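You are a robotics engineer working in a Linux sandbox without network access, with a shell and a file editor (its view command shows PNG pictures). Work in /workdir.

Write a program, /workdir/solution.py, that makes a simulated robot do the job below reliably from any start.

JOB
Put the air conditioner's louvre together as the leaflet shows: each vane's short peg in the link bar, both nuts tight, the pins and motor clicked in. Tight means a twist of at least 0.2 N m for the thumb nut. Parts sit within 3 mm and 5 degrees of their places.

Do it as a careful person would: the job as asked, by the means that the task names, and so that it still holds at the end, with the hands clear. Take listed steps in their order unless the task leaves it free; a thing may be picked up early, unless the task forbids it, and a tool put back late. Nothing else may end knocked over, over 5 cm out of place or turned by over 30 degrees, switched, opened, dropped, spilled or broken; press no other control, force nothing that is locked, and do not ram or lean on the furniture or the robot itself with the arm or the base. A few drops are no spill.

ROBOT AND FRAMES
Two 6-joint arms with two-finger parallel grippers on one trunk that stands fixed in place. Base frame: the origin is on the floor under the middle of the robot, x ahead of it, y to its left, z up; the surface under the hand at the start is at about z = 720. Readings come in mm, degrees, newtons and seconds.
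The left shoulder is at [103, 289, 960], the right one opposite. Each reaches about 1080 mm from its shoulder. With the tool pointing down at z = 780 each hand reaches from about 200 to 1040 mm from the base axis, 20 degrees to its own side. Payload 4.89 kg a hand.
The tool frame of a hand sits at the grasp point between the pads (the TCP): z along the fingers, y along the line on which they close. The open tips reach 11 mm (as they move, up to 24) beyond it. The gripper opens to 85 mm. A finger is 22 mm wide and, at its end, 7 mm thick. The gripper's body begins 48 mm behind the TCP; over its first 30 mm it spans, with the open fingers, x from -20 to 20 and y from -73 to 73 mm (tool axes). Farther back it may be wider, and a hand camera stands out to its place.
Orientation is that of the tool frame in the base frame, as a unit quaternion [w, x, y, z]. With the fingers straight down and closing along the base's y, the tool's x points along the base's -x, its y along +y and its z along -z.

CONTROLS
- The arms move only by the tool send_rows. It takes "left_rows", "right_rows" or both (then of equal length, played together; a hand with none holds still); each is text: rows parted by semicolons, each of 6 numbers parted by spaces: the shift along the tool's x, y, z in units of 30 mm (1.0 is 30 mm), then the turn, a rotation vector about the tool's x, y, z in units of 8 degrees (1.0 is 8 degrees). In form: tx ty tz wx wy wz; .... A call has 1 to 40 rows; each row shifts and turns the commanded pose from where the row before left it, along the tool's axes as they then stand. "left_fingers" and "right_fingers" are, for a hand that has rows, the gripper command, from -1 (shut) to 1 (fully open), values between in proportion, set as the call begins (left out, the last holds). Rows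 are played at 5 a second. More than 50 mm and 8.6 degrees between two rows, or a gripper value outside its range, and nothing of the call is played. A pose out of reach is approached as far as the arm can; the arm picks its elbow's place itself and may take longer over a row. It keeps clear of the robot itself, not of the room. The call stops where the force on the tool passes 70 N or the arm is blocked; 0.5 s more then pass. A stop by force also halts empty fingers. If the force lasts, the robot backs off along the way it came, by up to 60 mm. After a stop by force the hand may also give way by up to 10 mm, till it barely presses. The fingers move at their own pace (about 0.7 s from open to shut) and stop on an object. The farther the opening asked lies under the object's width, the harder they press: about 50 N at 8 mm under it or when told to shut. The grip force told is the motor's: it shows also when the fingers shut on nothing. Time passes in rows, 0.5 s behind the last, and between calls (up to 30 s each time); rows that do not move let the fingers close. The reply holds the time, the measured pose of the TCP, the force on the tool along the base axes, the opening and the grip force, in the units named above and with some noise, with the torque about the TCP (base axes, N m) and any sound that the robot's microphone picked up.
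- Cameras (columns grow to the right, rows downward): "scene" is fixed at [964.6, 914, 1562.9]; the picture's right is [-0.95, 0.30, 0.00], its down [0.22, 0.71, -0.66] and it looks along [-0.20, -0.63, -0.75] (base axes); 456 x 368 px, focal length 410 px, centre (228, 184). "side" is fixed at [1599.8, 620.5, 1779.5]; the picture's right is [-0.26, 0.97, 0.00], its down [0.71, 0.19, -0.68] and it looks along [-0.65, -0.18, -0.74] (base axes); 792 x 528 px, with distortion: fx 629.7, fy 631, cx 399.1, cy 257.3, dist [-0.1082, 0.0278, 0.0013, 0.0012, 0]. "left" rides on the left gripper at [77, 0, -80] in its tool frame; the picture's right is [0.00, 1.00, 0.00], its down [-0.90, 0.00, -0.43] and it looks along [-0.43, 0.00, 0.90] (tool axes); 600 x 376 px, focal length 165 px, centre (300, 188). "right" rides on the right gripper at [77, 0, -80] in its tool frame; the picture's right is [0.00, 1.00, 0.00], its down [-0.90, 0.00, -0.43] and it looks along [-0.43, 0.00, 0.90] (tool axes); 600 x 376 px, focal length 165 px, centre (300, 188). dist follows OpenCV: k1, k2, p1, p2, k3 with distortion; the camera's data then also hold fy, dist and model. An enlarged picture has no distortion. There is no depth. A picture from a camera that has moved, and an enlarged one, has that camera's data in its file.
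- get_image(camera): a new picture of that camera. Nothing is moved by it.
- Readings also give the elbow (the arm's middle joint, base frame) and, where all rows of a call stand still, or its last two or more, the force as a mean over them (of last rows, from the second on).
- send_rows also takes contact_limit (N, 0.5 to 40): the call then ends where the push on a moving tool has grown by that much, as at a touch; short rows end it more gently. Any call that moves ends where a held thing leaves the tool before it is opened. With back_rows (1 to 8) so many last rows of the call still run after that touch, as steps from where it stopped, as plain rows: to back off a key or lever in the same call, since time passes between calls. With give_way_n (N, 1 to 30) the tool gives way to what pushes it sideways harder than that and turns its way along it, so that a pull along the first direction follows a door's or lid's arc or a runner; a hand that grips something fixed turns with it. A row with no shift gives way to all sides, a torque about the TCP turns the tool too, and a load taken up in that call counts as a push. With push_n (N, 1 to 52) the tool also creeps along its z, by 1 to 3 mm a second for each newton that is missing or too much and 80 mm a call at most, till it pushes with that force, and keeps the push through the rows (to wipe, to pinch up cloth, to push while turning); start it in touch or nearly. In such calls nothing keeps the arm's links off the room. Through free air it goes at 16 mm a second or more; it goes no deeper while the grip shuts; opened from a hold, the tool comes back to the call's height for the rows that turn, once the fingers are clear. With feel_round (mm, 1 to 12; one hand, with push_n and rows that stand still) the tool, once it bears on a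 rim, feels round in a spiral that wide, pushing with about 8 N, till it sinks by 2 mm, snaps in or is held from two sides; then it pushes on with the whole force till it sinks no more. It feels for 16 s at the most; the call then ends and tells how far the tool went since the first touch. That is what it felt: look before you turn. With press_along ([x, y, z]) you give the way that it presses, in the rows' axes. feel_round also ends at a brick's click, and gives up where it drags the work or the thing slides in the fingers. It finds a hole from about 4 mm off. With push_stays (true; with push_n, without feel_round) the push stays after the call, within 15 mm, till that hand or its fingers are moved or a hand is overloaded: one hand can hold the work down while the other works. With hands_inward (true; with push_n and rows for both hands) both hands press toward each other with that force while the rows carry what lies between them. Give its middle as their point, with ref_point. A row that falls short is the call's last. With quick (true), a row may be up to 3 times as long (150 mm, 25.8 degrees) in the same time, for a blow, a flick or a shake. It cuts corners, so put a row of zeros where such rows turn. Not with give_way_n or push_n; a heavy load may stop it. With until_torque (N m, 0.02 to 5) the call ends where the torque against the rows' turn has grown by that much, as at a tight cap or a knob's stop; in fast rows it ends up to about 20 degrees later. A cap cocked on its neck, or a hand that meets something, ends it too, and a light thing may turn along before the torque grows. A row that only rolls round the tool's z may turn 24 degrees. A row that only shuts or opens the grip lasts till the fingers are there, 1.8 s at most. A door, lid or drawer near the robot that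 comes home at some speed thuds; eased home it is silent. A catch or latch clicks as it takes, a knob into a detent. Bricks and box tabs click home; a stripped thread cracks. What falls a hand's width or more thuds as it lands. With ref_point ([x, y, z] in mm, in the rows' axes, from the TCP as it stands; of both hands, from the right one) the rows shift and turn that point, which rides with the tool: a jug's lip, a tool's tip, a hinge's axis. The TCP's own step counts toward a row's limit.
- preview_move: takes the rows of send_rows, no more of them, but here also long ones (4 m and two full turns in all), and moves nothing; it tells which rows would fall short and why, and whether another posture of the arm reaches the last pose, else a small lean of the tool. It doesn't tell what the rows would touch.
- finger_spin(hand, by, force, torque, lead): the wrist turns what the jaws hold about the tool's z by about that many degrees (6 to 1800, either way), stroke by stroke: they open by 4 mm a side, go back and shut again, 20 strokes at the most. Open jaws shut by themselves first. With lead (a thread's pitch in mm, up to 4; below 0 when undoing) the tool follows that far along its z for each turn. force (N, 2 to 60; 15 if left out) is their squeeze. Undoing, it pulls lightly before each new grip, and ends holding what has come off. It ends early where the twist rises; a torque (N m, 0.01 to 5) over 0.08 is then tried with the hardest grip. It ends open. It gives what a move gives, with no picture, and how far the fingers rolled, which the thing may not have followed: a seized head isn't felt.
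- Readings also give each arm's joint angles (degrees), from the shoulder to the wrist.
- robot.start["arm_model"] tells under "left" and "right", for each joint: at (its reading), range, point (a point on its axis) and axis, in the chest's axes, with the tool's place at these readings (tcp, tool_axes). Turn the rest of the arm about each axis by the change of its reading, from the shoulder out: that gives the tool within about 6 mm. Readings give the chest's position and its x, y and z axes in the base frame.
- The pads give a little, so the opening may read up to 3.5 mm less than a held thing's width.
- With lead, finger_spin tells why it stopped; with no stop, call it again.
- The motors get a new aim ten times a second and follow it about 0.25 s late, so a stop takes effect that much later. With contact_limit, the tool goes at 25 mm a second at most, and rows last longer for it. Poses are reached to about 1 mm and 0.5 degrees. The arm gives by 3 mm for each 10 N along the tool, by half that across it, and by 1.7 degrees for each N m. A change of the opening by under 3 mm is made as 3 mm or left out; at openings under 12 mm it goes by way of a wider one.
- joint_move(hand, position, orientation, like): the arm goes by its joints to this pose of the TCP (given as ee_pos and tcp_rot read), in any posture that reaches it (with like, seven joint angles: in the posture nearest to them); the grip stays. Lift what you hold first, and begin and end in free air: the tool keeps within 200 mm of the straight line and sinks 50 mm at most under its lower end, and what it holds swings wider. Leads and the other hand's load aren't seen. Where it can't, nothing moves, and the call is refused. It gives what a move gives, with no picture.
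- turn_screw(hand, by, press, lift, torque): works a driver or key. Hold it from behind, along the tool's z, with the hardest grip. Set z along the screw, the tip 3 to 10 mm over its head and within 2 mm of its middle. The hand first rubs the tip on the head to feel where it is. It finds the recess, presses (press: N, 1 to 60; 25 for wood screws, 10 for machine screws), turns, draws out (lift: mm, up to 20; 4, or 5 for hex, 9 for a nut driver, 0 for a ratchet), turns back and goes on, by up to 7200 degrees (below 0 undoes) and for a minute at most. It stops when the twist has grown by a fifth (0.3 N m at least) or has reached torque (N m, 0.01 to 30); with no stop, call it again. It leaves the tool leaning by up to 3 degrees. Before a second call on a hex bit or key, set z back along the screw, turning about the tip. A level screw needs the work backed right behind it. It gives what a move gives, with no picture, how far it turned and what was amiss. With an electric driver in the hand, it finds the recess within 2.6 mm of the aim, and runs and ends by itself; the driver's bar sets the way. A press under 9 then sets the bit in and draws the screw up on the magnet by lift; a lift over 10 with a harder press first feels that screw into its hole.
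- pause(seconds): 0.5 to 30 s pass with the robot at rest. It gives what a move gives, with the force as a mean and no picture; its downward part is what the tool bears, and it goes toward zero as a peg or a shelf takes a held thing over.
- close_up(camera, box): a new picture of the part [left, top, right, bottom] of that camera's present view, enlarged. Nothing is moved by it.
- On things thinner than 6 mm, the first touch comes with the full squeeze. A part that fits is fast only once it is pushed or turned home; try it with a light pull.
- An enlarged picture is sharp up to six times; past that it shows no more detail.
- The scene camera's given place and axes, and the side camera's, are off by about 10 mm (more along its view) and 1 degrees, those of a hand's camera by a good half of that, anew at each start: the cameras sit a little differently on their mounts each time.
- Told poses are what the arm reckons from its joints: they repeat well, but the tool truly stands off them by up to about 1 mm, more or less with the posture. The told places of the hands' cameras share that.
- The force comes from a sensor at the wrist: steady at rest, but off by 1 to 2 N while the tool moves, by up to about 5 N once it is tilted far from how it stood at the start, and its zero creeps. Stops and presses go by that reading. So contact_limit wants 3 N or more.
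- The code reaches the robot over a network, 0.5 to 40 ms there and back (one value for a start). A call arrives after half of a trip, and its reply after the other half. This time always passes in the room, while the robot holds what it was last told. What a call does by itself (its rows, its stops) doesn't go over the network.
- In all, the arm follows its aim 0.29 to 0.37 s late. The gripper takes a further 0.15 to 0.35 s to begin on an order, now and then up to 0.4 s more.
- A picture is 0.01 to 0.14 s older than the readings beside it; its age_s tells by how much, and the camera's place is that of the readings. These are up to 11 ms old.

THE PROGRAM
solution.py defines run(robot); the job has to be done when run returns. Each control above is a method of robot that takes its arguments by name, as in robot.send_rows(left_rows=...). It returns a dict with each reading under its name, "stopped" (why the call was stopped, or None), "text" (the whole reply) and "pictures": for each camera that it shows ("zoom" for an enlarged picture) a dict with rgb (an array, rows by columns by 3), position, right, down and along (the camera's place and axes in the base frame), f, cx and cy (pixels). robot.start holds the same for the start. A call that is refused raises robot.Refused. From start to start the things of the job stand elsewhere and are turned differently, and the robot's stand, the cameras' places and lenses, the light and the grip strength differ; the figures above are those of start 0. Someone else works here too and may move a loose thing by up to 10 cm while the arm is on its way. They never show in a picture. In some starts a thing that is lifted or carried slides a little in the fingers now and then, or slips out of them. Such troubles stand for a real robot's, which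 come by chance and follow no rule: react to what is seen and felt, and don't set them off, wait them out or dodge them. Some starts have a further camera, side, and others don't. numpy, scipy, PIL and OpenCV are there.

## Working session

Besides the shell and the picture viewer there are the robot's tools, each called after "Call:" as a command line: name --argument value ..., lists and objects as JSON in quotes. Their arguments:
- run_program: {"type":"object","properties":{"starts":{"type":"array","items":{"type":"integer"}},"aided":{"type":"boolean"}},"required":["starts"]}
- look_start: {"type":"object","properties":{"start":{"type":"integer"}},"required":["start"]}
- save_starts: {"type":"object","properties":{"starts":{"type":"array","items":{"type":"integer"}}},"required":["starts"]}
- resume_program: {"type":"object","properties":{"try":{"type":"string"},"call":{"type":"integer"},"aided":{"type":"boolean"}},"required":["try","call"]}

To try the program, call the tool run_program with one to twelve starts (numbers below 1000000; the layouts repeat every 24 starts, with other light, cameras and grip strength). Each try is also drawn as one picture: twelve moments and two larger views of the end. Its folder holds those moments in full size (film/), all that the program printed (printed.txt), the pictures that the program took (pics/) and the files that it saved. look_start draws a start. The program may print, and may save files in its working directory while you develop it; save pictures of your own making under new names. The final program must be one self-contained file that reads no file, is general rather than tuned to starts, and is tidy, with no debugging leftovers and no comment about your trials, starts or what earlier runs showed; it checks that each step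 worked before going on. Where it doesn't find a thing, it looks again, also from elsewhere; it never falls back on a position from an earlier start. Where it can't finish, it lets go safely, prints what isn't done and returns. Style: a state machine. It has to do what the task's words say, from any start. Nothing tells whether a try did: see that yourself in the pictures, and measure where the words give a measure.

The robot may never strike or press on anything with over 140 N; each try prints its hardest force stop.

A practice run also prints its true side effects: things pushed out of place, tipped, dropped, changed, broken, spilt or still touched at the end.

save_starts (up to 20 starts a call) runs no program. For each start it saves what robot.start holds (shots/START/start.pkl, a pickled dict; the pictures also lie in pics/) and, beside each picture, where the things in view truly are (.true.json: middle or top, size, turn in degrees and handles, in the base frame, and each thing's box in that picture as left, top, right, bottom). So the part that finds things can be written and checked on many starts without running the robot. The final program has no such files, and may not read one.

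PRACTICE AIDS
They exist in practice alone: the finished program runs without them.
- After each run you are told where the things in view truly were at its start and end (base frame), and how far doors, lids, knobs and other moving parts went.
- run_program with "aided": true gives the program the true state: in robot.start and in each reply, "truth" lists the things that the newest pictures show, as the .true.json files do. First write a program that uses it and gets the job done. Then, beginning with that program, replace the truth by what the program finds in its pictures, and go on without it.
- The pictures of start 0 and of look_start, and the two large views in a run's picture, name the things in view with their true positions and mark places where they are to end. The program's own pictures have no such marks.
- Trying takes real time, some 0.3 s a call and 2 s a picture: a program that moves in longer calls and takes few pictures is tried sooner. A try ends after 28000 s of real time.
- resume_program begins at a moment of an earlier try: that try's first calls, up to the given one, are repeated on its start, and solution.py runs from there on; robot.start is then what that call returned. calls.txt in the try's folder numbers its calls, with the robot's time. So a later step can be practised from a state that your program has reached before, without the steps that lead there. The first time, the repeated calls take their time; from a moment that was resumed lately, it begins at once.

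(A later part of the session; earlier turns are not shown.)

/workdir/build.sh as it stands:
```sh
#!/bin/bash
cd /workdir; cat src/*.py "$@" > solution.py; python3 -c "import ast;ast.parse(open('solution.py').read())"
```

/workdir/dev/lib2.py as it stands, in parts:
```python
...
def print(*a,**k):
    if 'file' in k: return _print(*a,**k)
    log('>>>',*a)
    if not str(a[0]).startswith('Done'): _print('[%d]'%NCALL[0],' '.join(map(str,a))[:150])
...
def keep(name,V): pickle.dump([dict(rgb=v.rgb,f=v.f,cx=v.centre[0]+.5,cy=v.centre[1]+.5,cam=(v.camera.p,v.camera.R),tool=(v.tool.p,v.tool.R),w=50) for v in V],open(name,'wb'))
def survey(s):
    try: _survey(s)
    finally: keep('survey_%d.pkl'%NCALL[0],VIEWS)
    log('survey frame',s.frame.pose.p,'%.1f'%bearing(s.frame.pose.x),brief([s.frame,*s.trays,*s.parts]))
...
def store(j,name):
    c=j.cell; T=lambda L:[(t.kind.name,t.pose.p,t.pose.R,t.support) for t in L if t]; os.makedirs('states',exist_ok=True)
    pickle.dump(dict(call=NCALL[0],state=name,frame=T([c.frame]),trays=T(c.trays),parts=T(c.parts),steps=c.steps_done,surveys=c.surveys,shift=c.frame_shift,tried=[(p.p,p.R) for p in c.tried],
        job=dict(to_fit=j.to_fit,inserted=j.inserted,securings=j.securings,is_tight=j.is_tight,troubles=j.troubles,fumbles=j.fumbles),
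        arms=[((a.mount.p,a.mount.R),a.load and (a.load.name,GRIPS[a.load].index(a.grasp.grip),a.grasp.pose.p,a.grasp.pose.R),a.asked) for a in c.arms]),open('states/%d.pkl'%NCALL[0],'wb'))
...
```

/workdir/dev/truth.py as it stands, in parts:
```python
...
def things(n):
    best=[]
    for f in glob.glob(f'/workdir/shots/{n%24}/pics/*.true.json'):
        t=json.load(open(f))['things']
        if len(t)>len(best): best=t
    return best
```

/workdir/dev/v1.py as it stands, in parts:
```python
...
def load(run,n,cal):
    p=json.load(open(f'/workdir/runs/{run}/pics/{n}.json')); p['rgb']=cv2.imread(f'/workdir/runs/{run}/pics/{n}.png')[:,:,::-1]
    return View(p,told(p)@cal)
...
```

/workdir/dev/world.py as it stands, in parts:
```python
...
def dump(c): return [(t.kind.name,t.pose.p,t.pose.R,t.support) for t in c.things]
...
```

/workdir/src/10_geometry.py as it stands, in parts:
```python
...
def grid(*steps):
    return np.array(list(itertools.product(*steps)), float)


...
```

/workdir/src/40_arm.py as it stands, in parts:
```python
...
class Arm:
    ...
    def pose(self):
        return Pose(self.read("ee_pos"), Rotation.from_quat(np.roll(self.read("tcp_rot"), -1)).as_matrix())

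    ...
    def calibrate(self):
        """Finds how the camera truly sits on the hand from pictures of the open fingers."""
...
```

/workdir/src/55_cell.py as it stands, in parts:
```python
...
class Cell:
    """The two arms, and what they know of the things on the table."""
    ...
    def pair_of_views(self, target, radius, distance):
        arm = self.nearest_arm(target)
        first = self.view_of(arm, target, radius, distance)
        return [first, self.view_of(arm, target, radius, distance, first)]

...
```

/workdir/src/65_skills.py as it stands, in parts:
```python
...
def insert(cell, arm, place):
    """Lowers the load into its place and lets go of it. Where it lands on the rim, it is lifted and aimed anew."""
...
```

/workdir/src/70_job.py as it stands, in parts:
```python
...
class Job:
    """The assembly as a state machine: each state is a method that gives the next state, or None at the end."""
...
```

View /workdir/v/a.png

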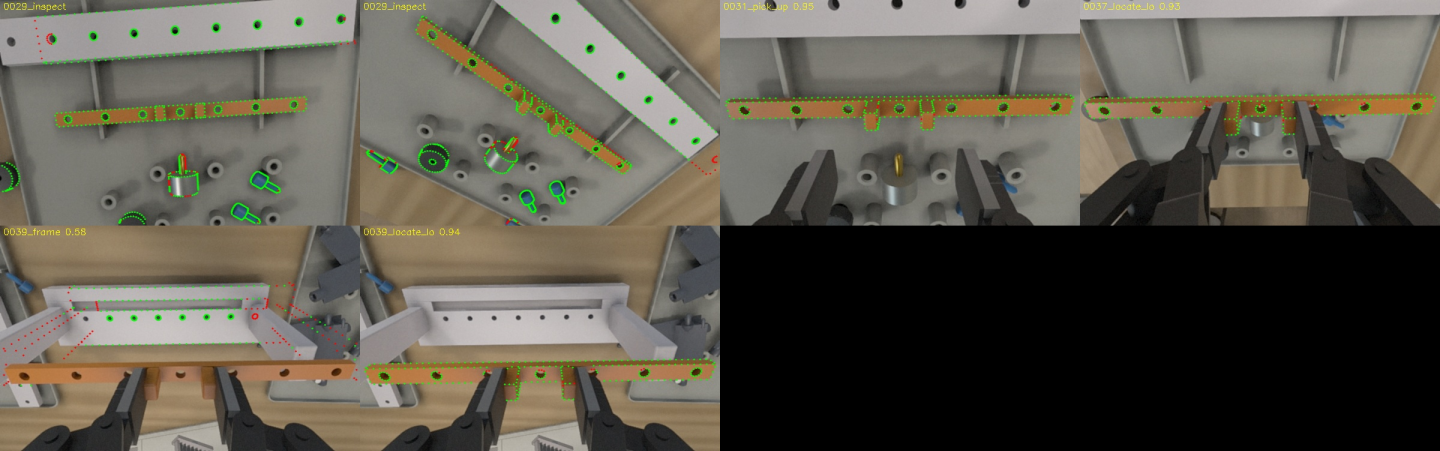

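```bash
cd /workdir && ls runs | tr '\n' ' '; echo; find runs -name "*.pkl" -not -path "*/states/*" | tr '\n' ' '; echo; ls dev data* 2>/dev/null | tr '\n' ' '; cat dev/base.py dev/pv.py dev/ed.py dev/truth.py; du -sh runs; df -h . | tail -1
```

```text
003_start0 004_start0 005_start0 006_start0 007_start0 008_start0 009_start0 010_start24 010_start25 010_start26 010_start27 010_start28 010_start29 010_start30 010_start31 010_start32 010_start33 010_start34 010_start35 011_start36 011_start37 011_start38 011_start39 011_start40 011_start41 011_start42 011_start43 011_start44 011_start45 011_start46 011_start47 012_start36 013_start36 014_start36 015_start36 016_start36 017_start36 018_start36 019_start36 020_start36 021_start48 021_start50 021_start53 021_start60 
runs/010_start25/data.pkl runs/021_start60/survey_24.pkl runs/010_start32/data.pkl runs/010_start30/data.pkl runs/015_start36/state_124.pkl runs/015_start36/state_154.pkl runs/015_start36/state_149.pkl runs/015_start36/state_177.pkl runs/015_start36/state_107.pkl runs/015_start36/state_166.pkl runs/015_start36/state_187.pkl runs/015_start36/state_144.pkl runs/015_start36/state_112.pkl runs/015_start36/state_134.pkl runs/008_start0/vane0.pkl runs/010_start28/data.pkl runs/012_start36/data.pkl runs/021_start53/survey_93.pkl runs/021_start53/survey_219.pkl runs/021_start53/survey_183.pkl runs/021_start53/survey_75.pkl runs/021_start53/survey_129.pkl runs/021_start53/survey_201.pkl runs/021_start53/survey_147.pkl runs/021_start53/survey_24.pkl runs/021_start53/survey_273.pkl runs/021_start53/survey_57.pkl runs/021_start53/survey_111.pkl runs/021_start53/survey_255.pkl runs/021_start53/survey_165.pkl runs/021_start53/survey_237.pkl runs/010_start34/data.pkl runs/010_start27/data.pkl runs/006_start0/cal0.pkl runs/017_start36/state_190.pkl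 runs/017_start36/state_203.pkl runs/017_start36/state_195.pkl runs/017_start36/state_171.pkl runs/017_start36/state_176.pkl runs/009_start0/data.pkl runs/010_start26/data.pkl runs/010_start35/data.pkl runs/018_start36/survey_258.pkl runs/010_start33/data.pkl runs/021_start48/survey_800.pkl runs/021_start48/survey_24.pkl runs/019_start36/survey_426.pkl runs/019_start36/survey_408.pkl runs/019_start36/survey_390.pkl runs/019_start36/survey_372.pkl runs/007_start0/grip0.pkl runs/016_start36/state_166.pkl runs/010_start24/data.pkl runs/013_start36/state_154.pkl runs/013_start36/state_102.pkl runs/013_start36/state_22.pkl runs/013_start36/state_166.pkl runs/013_start36/state_91.pkl runs/013_start36/state_187.pkl runs/013_start36/state_77.pkl runs/013_start36/state_56.pkl runs/013_start36/state_62.pkl runs/013_start36/state_140.pkl runs/013_start36/state_181.pkl runs/013_start36/state_40.pkl runs/013_start36/state_121.pkl runs/013_start36/state_127.pkl runs/010_start29/data.pkl runs/021_start50/survey_856.pkl runs/021_start50/survey_770.pkl runs/021_start50/survey_892.pkl runs/021_start50/survey_24.pkl runs/021_start50/survey_874.pkl runs/010_start31/data.pkl 
dev: base.py cal1.py cal2.py cal3.py cal4.py cal5.py cal_start0.pkl conv.py d1.py d2.py e1.py e10.py e2.py e3.py e4.py e5.py e6.py e7.py e8.py e9.py ed.py lib0.py lib1.py lib2.py mock.py mounts.pkl pv.py r1.py s1.py s2.py t1.py t2.py t3.py t4.py t5.py t6.py t7.py truth.py v1.py v2.py world.py worlds.pkl x.py import pickle,sys,glob,time,json
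for f in sorted(glob.glob('/workdir/src/*.py')): exec(compile(open(f).read(),f,'exec'))
np.set_printoptions(precision=2,suppress=True,linewidth=170)
def told(p):
    U,_,Vt=np.linalg.svd(np.column_stack([p['right'],p['down'],p['along']])); return Pose(p['position'],U@Vt)
def draw(v,items,scale=2,g=0.7):
    im=(255*(v.rgb[:,:,::-1]/255.)**g).astype(np.uint8); im=cv2.resize(im,None,fx=scale,fy=scale,interpolation=cv2.INTER_CUBIC)
    for shape,pose in items:
        m=v.match(shape,pose,0.5)
        for r in m:
            u=(v.project(r[:3])+0.5)*scale-0.5
            ok=r[8]>0.1 and abs(r[6])<0.35+0.8*r[7]
            cv2.circle(im,tuple(int(x) for x in np.round(u*8)),8,(0,255,0) if ok else (0,0,255),-1,cv2.LINE_AA,3)
    return im
sys.path.insert(0,'/workdir'); from montage import mont
def joint_fit(make,par,free,poses,obs,cal,reaches,fitcal=True,pose_slack=None,perview=0):
    """obs: list of (view, hand, told pose, [object keys]); make(par)->dict of shapes"""
    hands=sorted(cal); keys=sorted(poses); nf=len(free)
    pv=[np.zeros(6) for _ in obs]
    N=nf+6*len(hands)+6*len(keys)+(6*len(obs) if perview else 0)
    for reach in reaches:
        S=make(par); Sd=[make({**par,k:par[k]+0.01}) for k in free]
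        JJ=[];MM=[]
        for oi,(v,h,t,ks) in enumerate(obs):
            v.camera=(t@cal[h]).nudged(pv[oi])
            for k in ks:
                sh=S[k.split('#')[0]]; m=v.match(sh,poses[k],reach)
                if not len(m): continue
                J=np.zeros((len(m),N)); eye=poses[k].local(v.camera.p)
                P0=sum(sh.outline(eye)[:2]); idx=np.linalg.norm(poses[k].local(m[:,:3])[:,None]-P0,axis=2).argmin(1)
                for i,sd in enumerate(Sd):
                    P1=sum(sd[k.split('#')[0]].outline(eye)[:2])
                    if len(P1)==len(P0): J[:,i]=(((P1-P0)[idx]@poses[k].R.T)*m[:,3:6]).sum(1)/0.01
                o=nf+6*hands.index(h); J[:,o:o+6]=-twist_slopes(m,v.camera)
                if perview: o=nf+6*len(hands)+6*len(keys)+6*oi; J[:,o:o+6]=-twist_slopes(m,v.camera)
                o=nf+6*len(hands)+6*keys.index(k); J[:,o:o+6]=twist_slopes(m,poses[k])
                JJ.append(J);MM.append(m)
        J=np.vstack(JJ);M=np.vstack(MM)
        sg=[1.0]*nf+([10]*3+[.03]*3 if fitcal else [1e-4]*3+[1e-7]*3)*len(hands)+(pose_slack or [10]*3+[.1]*3)*len(keys)
        pull=np.zeros(N)
        if perview: sg+=[perview*.1]*3*len(obs)*2; sg=np.array(sg); sg[N-6*len(obs):]=np.tile([perview*.1]*3+[perview*1e-4]*3,len(obs)); pull[N-6*len(obs):]=-np.concatenate(pv)
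        st,info=robust_step(J,M,reach,pull,np.diag(1/np.array(sg)**2))
        par={**par,**{k:par[k]+st[i] for i,k in enumerate(free)}}
        for i,h in enumerate(hands): cal[h]=cal[h].nudged(st[nf+6*i:nf+6*i+6])
        for i,k in enumerate(keys): poses[k]=poses[k].nudged(st[nf+6*len(hands)+6*i:][:6])
        if perview:
            for i in range(len(obs)): pv[i]=pv[i]+st[nf+6*len(hands)+6*len(keys)+6*i:][:6]
    print('support',support(M),'mad',np.median(np.abs(M[M[:,8]>.5,6])))
    sd=np.sqrt(np.diag(np.linalg.inv(info)))
    print({k:'%.2f+-%.2f'%(par[k],sd[i]) for i,k in enumerate(free)})
    for h in hands: tw=Pose().twist_to(cal[h]); print(h,tw[:3],np.degrees(tw[3:]))
    for k in keys: print(k,poses[k].p,Rotation.from_matrix(poses[k].R).as_euler('ZYX',degrees=True))
    if perview:
        for i in range(len(obs)): print(obs[i][1],pv[i][:3],np.degrees(pv[i][3:]))
    return par
def loadD(path):
    D=pickle.load(open(path,'rb'))
    for d in D:
        d['v']=View(d,Pose(*d['cam']),Pose(*d['tool']),[(hand_shape(round(d['w']*2)/2),Pose(*d['tool']))])
    return D
def tri(*obs):
    A=np.zeros((3,3));b=np.zeros(3)
    for v,px in obs:
        r=unit(v.rays(np.array(px,float))); M=np.eye(3)-np.outer(r,r); A+=M; b+=M@v.camera.p
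    X=np.linalg.solve(A,b); return X
def dimfit(make,par,free,poses,views,reaches,perview=4,slack=None):
    obs=[(v,'c',v.camera,ks) for v,ks in views]
    cams=[v.camera for v,_ in views]
    par=joint_fit(make,par,free,poses,obs,dict(c=Pose()),reaches,fitcal=False,perview=perview,pose_slack=slack)
    S=make(par); ims=[draw(v,[(S[k.split('#')[0]],poses[k]) for k in ks],1.5) for v,ks in views]
    for (v,_),c in zip(views,cams): v.camera=c
    return par,ims
def loadS(run):
    M=pickle.load(open('/workdir/dev/mounts.pkl','rb')); D=loadD(run+'/data.pkl')
    for d in D:
        if (run,d.get('hand')) in M: d['v'].camera=d['v'].tool@Pose(*M[run,d['hand']])
    return D
def bgr(v,g=.7): return (255*(np.clip(v.rgb[:,:,::-1],0,255)/255.)**g).astype(np.uint8)
# rebuild views and cells from a run's folder
exec(open('/workdir/dev/world.py').read())
KINDS={k.name:k for k in (PARTS_TRAY,VANE_TRAY)+PARTS}
def rundir(r): return glob.glob('/workdir/runs/'+r+'*')[0]
def job_from(path,n=0):
    j=Job(Mock(n)); c=j.cell; d=pickle.load(open(path,'rb')); K={**KINDS,'frame':frame_after(d['steps'])}; T=lambda L:[Thing(K[a],Pose(p,R),s) for a,p,R,s in L]
    c.frame=(T(d['frame'])+[None])[0]; c.trays=T(d['trays']); c.parts=T(d['parts']); c.steps_done=d['steps']; c.surveys=d['surveys']; c.frame_shift=d['shift']; c.tried=[Pose(*p) for p in d['tried']]
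    if c.trays: c.surroundings[1:]=[(BACKGROUND,c.far_side())]
    j.__dict__.update(d['job'])
    for a,(m,l,w) in zip(c.arms,d['arms']):
        a.mount=Pose(*m); a.asked=w; a.is_calibrated=True
        if l: a.load=KINDS[l[0]]; a.grasp=Grasp(GRIPS[a.load][l[1]],Pose(l[2],l[3]))
    return j
def pic(f,arm,w=50,screens=()):
    j=json.load(open(f[:-4]+'.json')); j['rgb']=cv2.imread(f)[:,:,::-1].copy()
    R=axes_from(np.array(j['along']),np.array(j['down']))@CAMERA_MOUNT.R.T; tool=Pose(np.array(j['position'])-R@CAMERA_MOUNT.p,R)
    return View(j,tool@arm.mount,tool,[(hand_shape(w),tool),*screens])
def show(T):
    for t in T: print('  ',t.kind.name,t.middle,'tilt %d'%angle_between(t.pose.z,EZ),'%.2f'%t.support)
def zooms(r):
    """call number -> picture file"""
    calls=[int(l.split()[0]) for l in open(r+'/calls.txt') if 'close_up' in l]
    fs=sorted(glob.glob(r+'/pics/*_zoom.png'),key=lambda f:int(f.split('/')[-1].split('_')[0]))
    return dict(zip(calls[len(calls)-len(fs):],fs))
class F:
    def __init__(s,p): s.p='/workdir/src/'+p+'.py'; s.s=open(s.p).read()
    def rep(s,a,b):
        assert a in s.s,a; s.s=s.s.replace(a,b); return s
    def between(s,a,b,new):
        i=s.s.index(a); j=s.s.index(b,i) if b else len(s.s); s.s=s.s[:i]+new+s.s[j:]; return s
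    def save(s): open(s.p,'w').write(s.s)
import json,glob
def things(n):
    best=[]
    for f in glob.glob(f'/workdir/shots/{n%24}/pics/*.true.json'):
        t=json.load(open(f))['things']
        if len(t)>len(best): best=t
    return best
982M	runs
/dev/vda        252G  2.6G   79G   4% /
```

```bash
cd /workdir && cat dev/world.py dev/mock.py | cut -c1-220; python3 - <<'E'
import pickle
for r in ('010_start24','010_start30'):
    D=pickle.load(open(f'/workdir/runs/{r}/data.pkl','rb')); print(len(D),[{k:v for k,v in d.items() if k not in('rgb','cam','tool','f','cx','cy')} for d in D][:30])
E
ls runs/011_start37 runs/011_start37/pics | head -30; python3 -c "
import sys; sys.path.insert(0,'dev'); from truth import *
for t in things(0): print(t)" | cut -c1-250 | head -20
```

```text
# a Cell built from the truth files, for planning tests
exec(open('/workdir/dev/base.py').read()); exec(open('/workdir/dev/truth.py').read()); exec(open('/workdir/dev/mock.py').read())
def from_run(run,n):
    D=loadS(run); V=[d['v'] for d in D if d['tag']=='s']; c=Cell(Mock(n)); it=iter(V)
    c.view_of=lambda *a,**k: next(it,V[-1])
    c.survey(); del c.view_of; return c
def dump(c): return [(t.kind.name,t.pose.p,t.pose.R,t.support) for t in c.things]
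def undump(L,n):
    c=Cell(Mock(n)); K={k.name:k for k in FIXTURES+PARTS}; c.things=[Thing(K[a],Pose(p,R),s) for a,p,R,s in L]; c.surroundings[1:]=[(BACKGROUND,c.far_side())]; return c
def put(arm,tool,w=None):
    r=arm.readings; r[arm.name+'_ee_pos']=tool.p; r[arm.name+'_tcp_rot']=np.roll(Rotation.from_matrix(tool.R).as_quat(),1); r[arm.name+'_joint angles']=np.insert(arm.solve(tool),2,0)
    if w: r[arm.name+'_grip_width']=w
def desc(k,g): return 'grip%d slant %d tips %s'%(GRIPS[k].index(g.grip),angle_between(g.pose.z,-EZ),np.round(g.tips,1))
CEN={'vane':(0,4.75,53),'pin':(0,0,-3.5),'thumb nut':(0,0,10),'link bar':(0,0,5.75),'top rail':(0,0,5),'frame':(0,0,61),'motor':(0,0,0)}
def err(t,n):
    if t.kind.name not in CEN: return None
    c=t.pose(CEN[t.kind.name]); T=[x for x in things(n) if t.kind.name in x['name'] and (t.kind.name!='frame' or 'vane' not in x['name'])]
    if not T: return None
    x=min(T,key=lambda x:np.linalg.norm(c-x['centre'])); e=c-x['centre']
    return (np.round(e,1).tolist(),round(angle_between(t.pose.z,EZ)-x['tilt'])) if np.linalg.norm(e)<15 else None
class Mock:
    def __init__(s,n=0):
        s.start={k:v for k,v in pickle.load(open(f'/workdir/shots/{n%24}/start.pkl','rb')).items() if k!='pictures'}; s.rd=dict(s.start); s.rows=0; s.calls=0
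        s.arms={h:Arm(None,h,s.rd) for h in('left','right')}
    class Refused(Exception): pass
    def send_rows(s,**k):
        s.calls+=1
        for h,a in s.arms.items():
            if h+'_rows' in k:
                P=a.pose; q=a.joints
                for r in k[h+'_rows'].split(';'):
                    t=np.array(r.split(),float); s.rows+=1
                    assert np.linalg.norm(t[:3])*30<50 and (np.linalg.norm(t[3:])*8<8.6 or (np.linalg.norm(t[3:5])<1e-3 and abs(t[5])*8<=24)),t
                    P=P.nudged(t*np.repeat([30,np.radians(8)],3)); q1=a.solve(P)
                    if q1 is not None: q=q1
                    else: print('   mock: no ik on the way',h,q)
                s.rd[h+'_ee_pos']=P.p; s.rd[h+'_tcp_rot']=np.roll(Rotation.from_matrix(P.R).as_quat(),1); s.rd[h+'_joint angles']=np.insert(q,2,0)
                if h+'_fingers' in k: s.rd[h+'_grip_width']=(k[h+'_fingers']+1)*42.5
        return dict(s.rd,stopped=None,text='')
    def close_up(s,camera,box):
        c=s.arms[camera].pose@CAMERA_MOUNT; z=600/(box[2]-box[0])
        return dict(pictures=dict(zoom=dict(rgb=np.full((376,600,3),100,np.uint8),f=165.2*z,cx=(300-box[0])*z,cy=(188-box[1])*z,along=c.z,down=c.y)))
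7 [{'tag': 's', 'hand': 'right', 'w': 85.0, 'other': (array([ 500. ,  549.9, 1019.7]), array([[-0.999998,  0.      , -0.002   ],
       [ 0.      ,  1.      ,  0.      ],
       [ 0.002   ,  0.      , -0.999998]]), 85.0)}, {'tag': 's', 'hand': 'right', 'w': 85.0, 'other': (array([ 499.9,  550. , 1019.8]), array([[-1.,  0.,  0.],
       [ 0.,  1.,  0.],
       [ 0.,  0., -1.]]), 85.0)}, {'tag': 's', 'hand': 'left', 'w': 85.0, 'other': (array([ 673.7, -199.8, 1050.4]), array([[ 0.99154398, -0.00412104,  0.12970565],
       [-0.0038611 , -0.99999   , -0.00225547],
       [ 0.12971365,  0.00173559, -0.99154998]]), 85.0)}, {'tag': 's', 'hand': 'left', 'w': 85.0, 'other': (array([ 673.8, -199.8, 1050.2]), array([[ 0.99128318, -0.0041225 ,  0.13168394],
       [-0.00385859, -0.99999   , -0.00225918],
       [ 0.13169193,  0.00173137, -0.99128918]]), 85.0)}, {'tag': 's', 'hand': 'left', 'w': 85.0, 'other': (array([ 674. , -199.7, 1050.2]), array([[ 0.99128318, -0.0041225 ,  0.13168394],
       [-0.00385859, -0.99999   , -0.00225918],
       [ 0.13169193,  0.00173137, -0.99128918]]), 85.0)}, {'tag': 'v', 'hand': 'left', 'w': 85.0, 'other': (array([ 673.8, -199.8, 1050.2]), array([[ 0.99128318, -0.0041225 ,  0.13168394],
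       [-0.00385859, -0.99999   , -0.00225918],
       [ 0.13169193,  0.00173137, -0.99128918]]), 85.0)}, {'tag': 'v', 'hand': 'left', 'w': 85.0, 'other': (array([ 673.9, -200. , 1050.2]), array([[ 0.99154398, -0.00412104,  0.12970565],
       [-0.0038611 , -0.99999   , -0.00225547],
       [ 0.12971365,  0.00173559, -0.99154998]]), 85.0)}]
7 [{'tag': 's', 'hand': 'right', 'w': 85.3, 'other': (array([ 500.4,  549.8, 1019.7]), array([[-9.999980e-01, -1.999996e-06, -1.999996e-03],
       [ 1.999996e-06,  9.999980e-01, -1.999996e-03],
       [ 1.999996e-03, -1.999996e-03, -9.999960e-01]]), 85.3)}, {'tag': 's', 'hand': 'right', 'w': 85.3, 'other': (array([ 500.4,  549.9, 1019.8]), array([[-1.      ,  0.      ,  0.      ],
       [ 0.      ,  0.999998, -0.002   ],
       [-0.      , -0.002   , -0.999998]]), 85.3)}, {'tag': 's', 'hand': 'left', 'w': 85.3, 'other': (array([ 674.3, -198.9, 1051.6]), array([[ 9.91790895e-01,  5.98734738e-03,  1.27730077e-01],
       [ 5.98734738e-03, -9.99982002e-01,  3.83958149e-04],
       [ 1.27730077e-01,  3.83958149e-04, -9.91808893e-01]]), 85.3)}, {'tag': 's', 'hand': 'left', 'w': 85.3, 'other': (array([ 674.3, -198.9, 1051.6]), array([[ 9.91790895e-01,  5.98734738e-03,  1.27730077e-01],
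       [ 5.98734738e-03, -9.99982002e-01,  3.83958149e-04],
       [ 1.27730077e-01,  3.83958149e-04, -9.91808893e-01]]), 85.3)}, {'tag': 's', 'hand': 'left', 'w': 85.3, 'other': (array([ 674.4, -198.9, 1051.6]), array([[ 9.91790895e-01,  5.98734738e-03,  1.27730077e-01],
       [ 5.98734738e-03, -9.99982002e-01,  3.83958149e-04],
       [ 1.27730077e-01,  3.83958149e-04, -9.91808893e-01]]), 85.3)}, {'tag': 'v', 'hand': 'left', 'w': 85.3, 'other': (array([ 674.3, -198.9, 1051.6]), array([[ 9.91790895e-01,  5.98734738e-03,  1.27730077e-01],
       [ 5.98734738e-03, -9.99982002e-01,  3.83958149e-04],
       [ 1.27730077e-01,  3.83958149e-04, -9.91808893e-01]]), 85.3)}, {'tag': 'v', 'hand': 'left', 'w': 85.3, 'other': (array([ 674.3, -198.9, 1051.6]), array([[ 9.91790895e-01,  5.98734738e-03,  1.27730077e-01],
       [ 5.98734738e-03, -9.99982002e-01,  3.83958149e-04],
       [ 1.27730077e-01,  3.83958149e-04, -9.91808893e-01]]), 85.3)}]
runs/011_start37:
calls.txt
film
film.png
pics
printed.txt
solution.py

runs/011_start37/pics:
000_left.json
000_left.png
000_right.json
000_right.png
000_scene.json
000_scene.png
000_side.json
000_side.png
001_zoom.json
001_zoom.png
002_zoom.json
002_zoom.png
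003_zoom.json
003_zoom.png
004_zoom.json
004_zoom.png
008_zoom.json
008_zoom.png
{'name': 'louvre frame', 'centre': [768.0, 241.0, 805.0], 'size': [300.0, 84.0, 170.0], 'yaw': 145.0, 'tilt': 0, 'foot_top_z': [720.0, 890.0], 'box': [254, 196, 389, 329]}
{'name': 'link bar', 'centre': [523.0, -21.0, 748.0], 'size': [226.0, 12.0, 24.0], 'yaw': -45.0, 'tilt': 0, 'foot_top_z': [736.0, 760.0], 'box': [214, 169, 299, 204]}
{'name': 'louvre vane', 'centre': [838.0, 436.0, 735.0], 'size': [15.0, 39.0, 138.0], 'yaw': -64.0, 'tilt': 93, 'foot_top_z': [723.0, 747.0], 'box': [374, 302, 430, 339]}
{'name': 'louvre vane', 'centre': [942.0, 417.0, 739.0], 'size': [15.0, 39.0, 138.0], 'yaw': 13.0, 'tilt': 84, 'foot_top_z': [716.0, 762.0], 'box': [345, 341, 414, 374]}
{'name': 'louvre vane', 'centre': [1056.0, 485.0, 733.0], 'size': [15.0, 39.0, 138.0], 'yaw': -134.0, 'tilt': 96, 'foot_top_z': [714.0, 752.0], 'box': [371, 389, 426, 449]}
{'name': 'louvre vane', 'centre': [915.0, 366.0, 730.0], 'size': [15.0, 39.0, 138.0], 'yaw': -64.0, 'tilt': 90, 'foot_top_z': [719.0, 742.0], 'box': [349, 317, 374, 376]}
{'name': 'louvre vane', 'centre': [838.0, 437.0, 731.0], 'size': [15.0, 39.0, 138.0], 'yaw': 116.0, 'tilt': 90, 'foot_top_z': [722.0, 740.0], 'box': [389, 294, 418, 348]}
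{'name': 'louvre vane', 'centre': [899.0, 297.0, 736.0], 'size': [15.0, 39.0, 138.0], 'yaw': 58.0, 'tilt': 97, 'foot_top_z': [719.0, 753.0], 'box': [297, 320, 363, 339]}
{'name': 'louvre vane', 'centre': [910.0, 548.0, 734.0], 'size': [15.0, 39.0, 138.0], 'yaw': -138.0, 'tilt': 93, 'foot_top_z': [720.0, 748.0], 'box': [420, 337, 475, 385]}
{'name': 'top rail', 'centre': [569.0, 25.0, 741.0], 'size': [296.0, 34.0, 10.0], 'yaw': -45.0, 'tilt': 0, 'foot_top_z': [736.0, 746.0], 'box': [208, 175, 324, 228]}
{'name': 'thumb nut', 'centre': [414.0, -102.0, 734.0], 'size': [27.0, 26.0, 20.0], 'yaw': 153.0, 'tilt': 0, 'foot_top_z': [724.0, 744.0], 'box': [241, 150, 251, 162]}
{'name': 'thumb nut', 'centre': [599.0, 92.0, 733.0], 'size': [27.0, 26.0, 20.0], 'yaw': 147.0, 'tilt': 90, 'foot_top_z': [716.0, 750.0], 'box': [284, 210, 295, 222]}
{'name': 'pivot pin', 'centre': [432.0, 90.0, 731.0], 'size': [14.0, 14.0, 31.0], 'yaw': -28.0, 'tilt': 90, 'foot_top_z': [723.0, 739.0], 'box': [307, 169, 317, 176]}
{'name': 'pivot pin', 'centre': [473.0, -89.0, 731.0], 'size': [14.0, 14.0, 31.0], 'yaw': -58.0, 'tilt': 90, 'foot_top_z': [723.0, 739.0], 'box': [238, 167, 244, 176]}
{'name': 'pivot pin', 'centre': [533.0, 129.0, 727.0], 'size': [14.0, 14.0, 31.0], 'yaw': 68.0, 'tilt': 90, 'foot_top_z': [717.0, 737.0], 'box': [307, 198, 317, 207]}
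{'name': 'pivot pin', 'centre': [457.0, -58.0, 731.0], 'size': [14.0, 14.0, 31.0], 'yaw': 26.0, 'tilt': 90, 'foot_top_z': [723.0, 739.0]}
```

```bash
cd /workdir && cat > dev/x.py <<'E'

def run(robot):
    j=Job(robot); c=j.cell; V=[]; vo=Cell.view_of
    def view_of(s,*a,**k): V.append(vo(s,*a,**k)); return V[-1]
    Cell.view_of=view_of
    try:
        j.calibrate()
        try: c.survey()
        except Setback as e: print('survey',e); V.clear(); c.survey()
        store(j,'plan'); keep('sv.pkl',V); V.clear()
        for tray,spots in zip(c.trays,(grid((-110,0,110),(-65,65),[12]),grid((-90,90),(-65,65),[12]))):
            for s in spots:
                try: P=c.pair_of_views(tray.pose(s),100,270); keep('in_%d.pkl'%len(V),P); pickle.dump(tray.pose(s),open('at_%d.pkl'%len(V),'wb'))
                except Setback as e: print('look',e)
    except Exception as e:
        import traceback; print('CRASH',repr(e),' < '.join(f'{f.name}:{f.lineno}' for f in traceback.extract_tb(e.__traceback__)[::-1][:5]))
E
./build.sh dev/lib2.py dev/x.py; grep -h "fit frame" runs/021_start{48,50,60}/log.txt | sed 's/.* q\([0-9.]*\) .*/\1/' | sort | head -12 | tr '\n' ' '
```

```text
0.60 0.65 0.68 0.68 0.68 0.68 0.68 0.68 0.70 0.71 0.71 0.71 
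```

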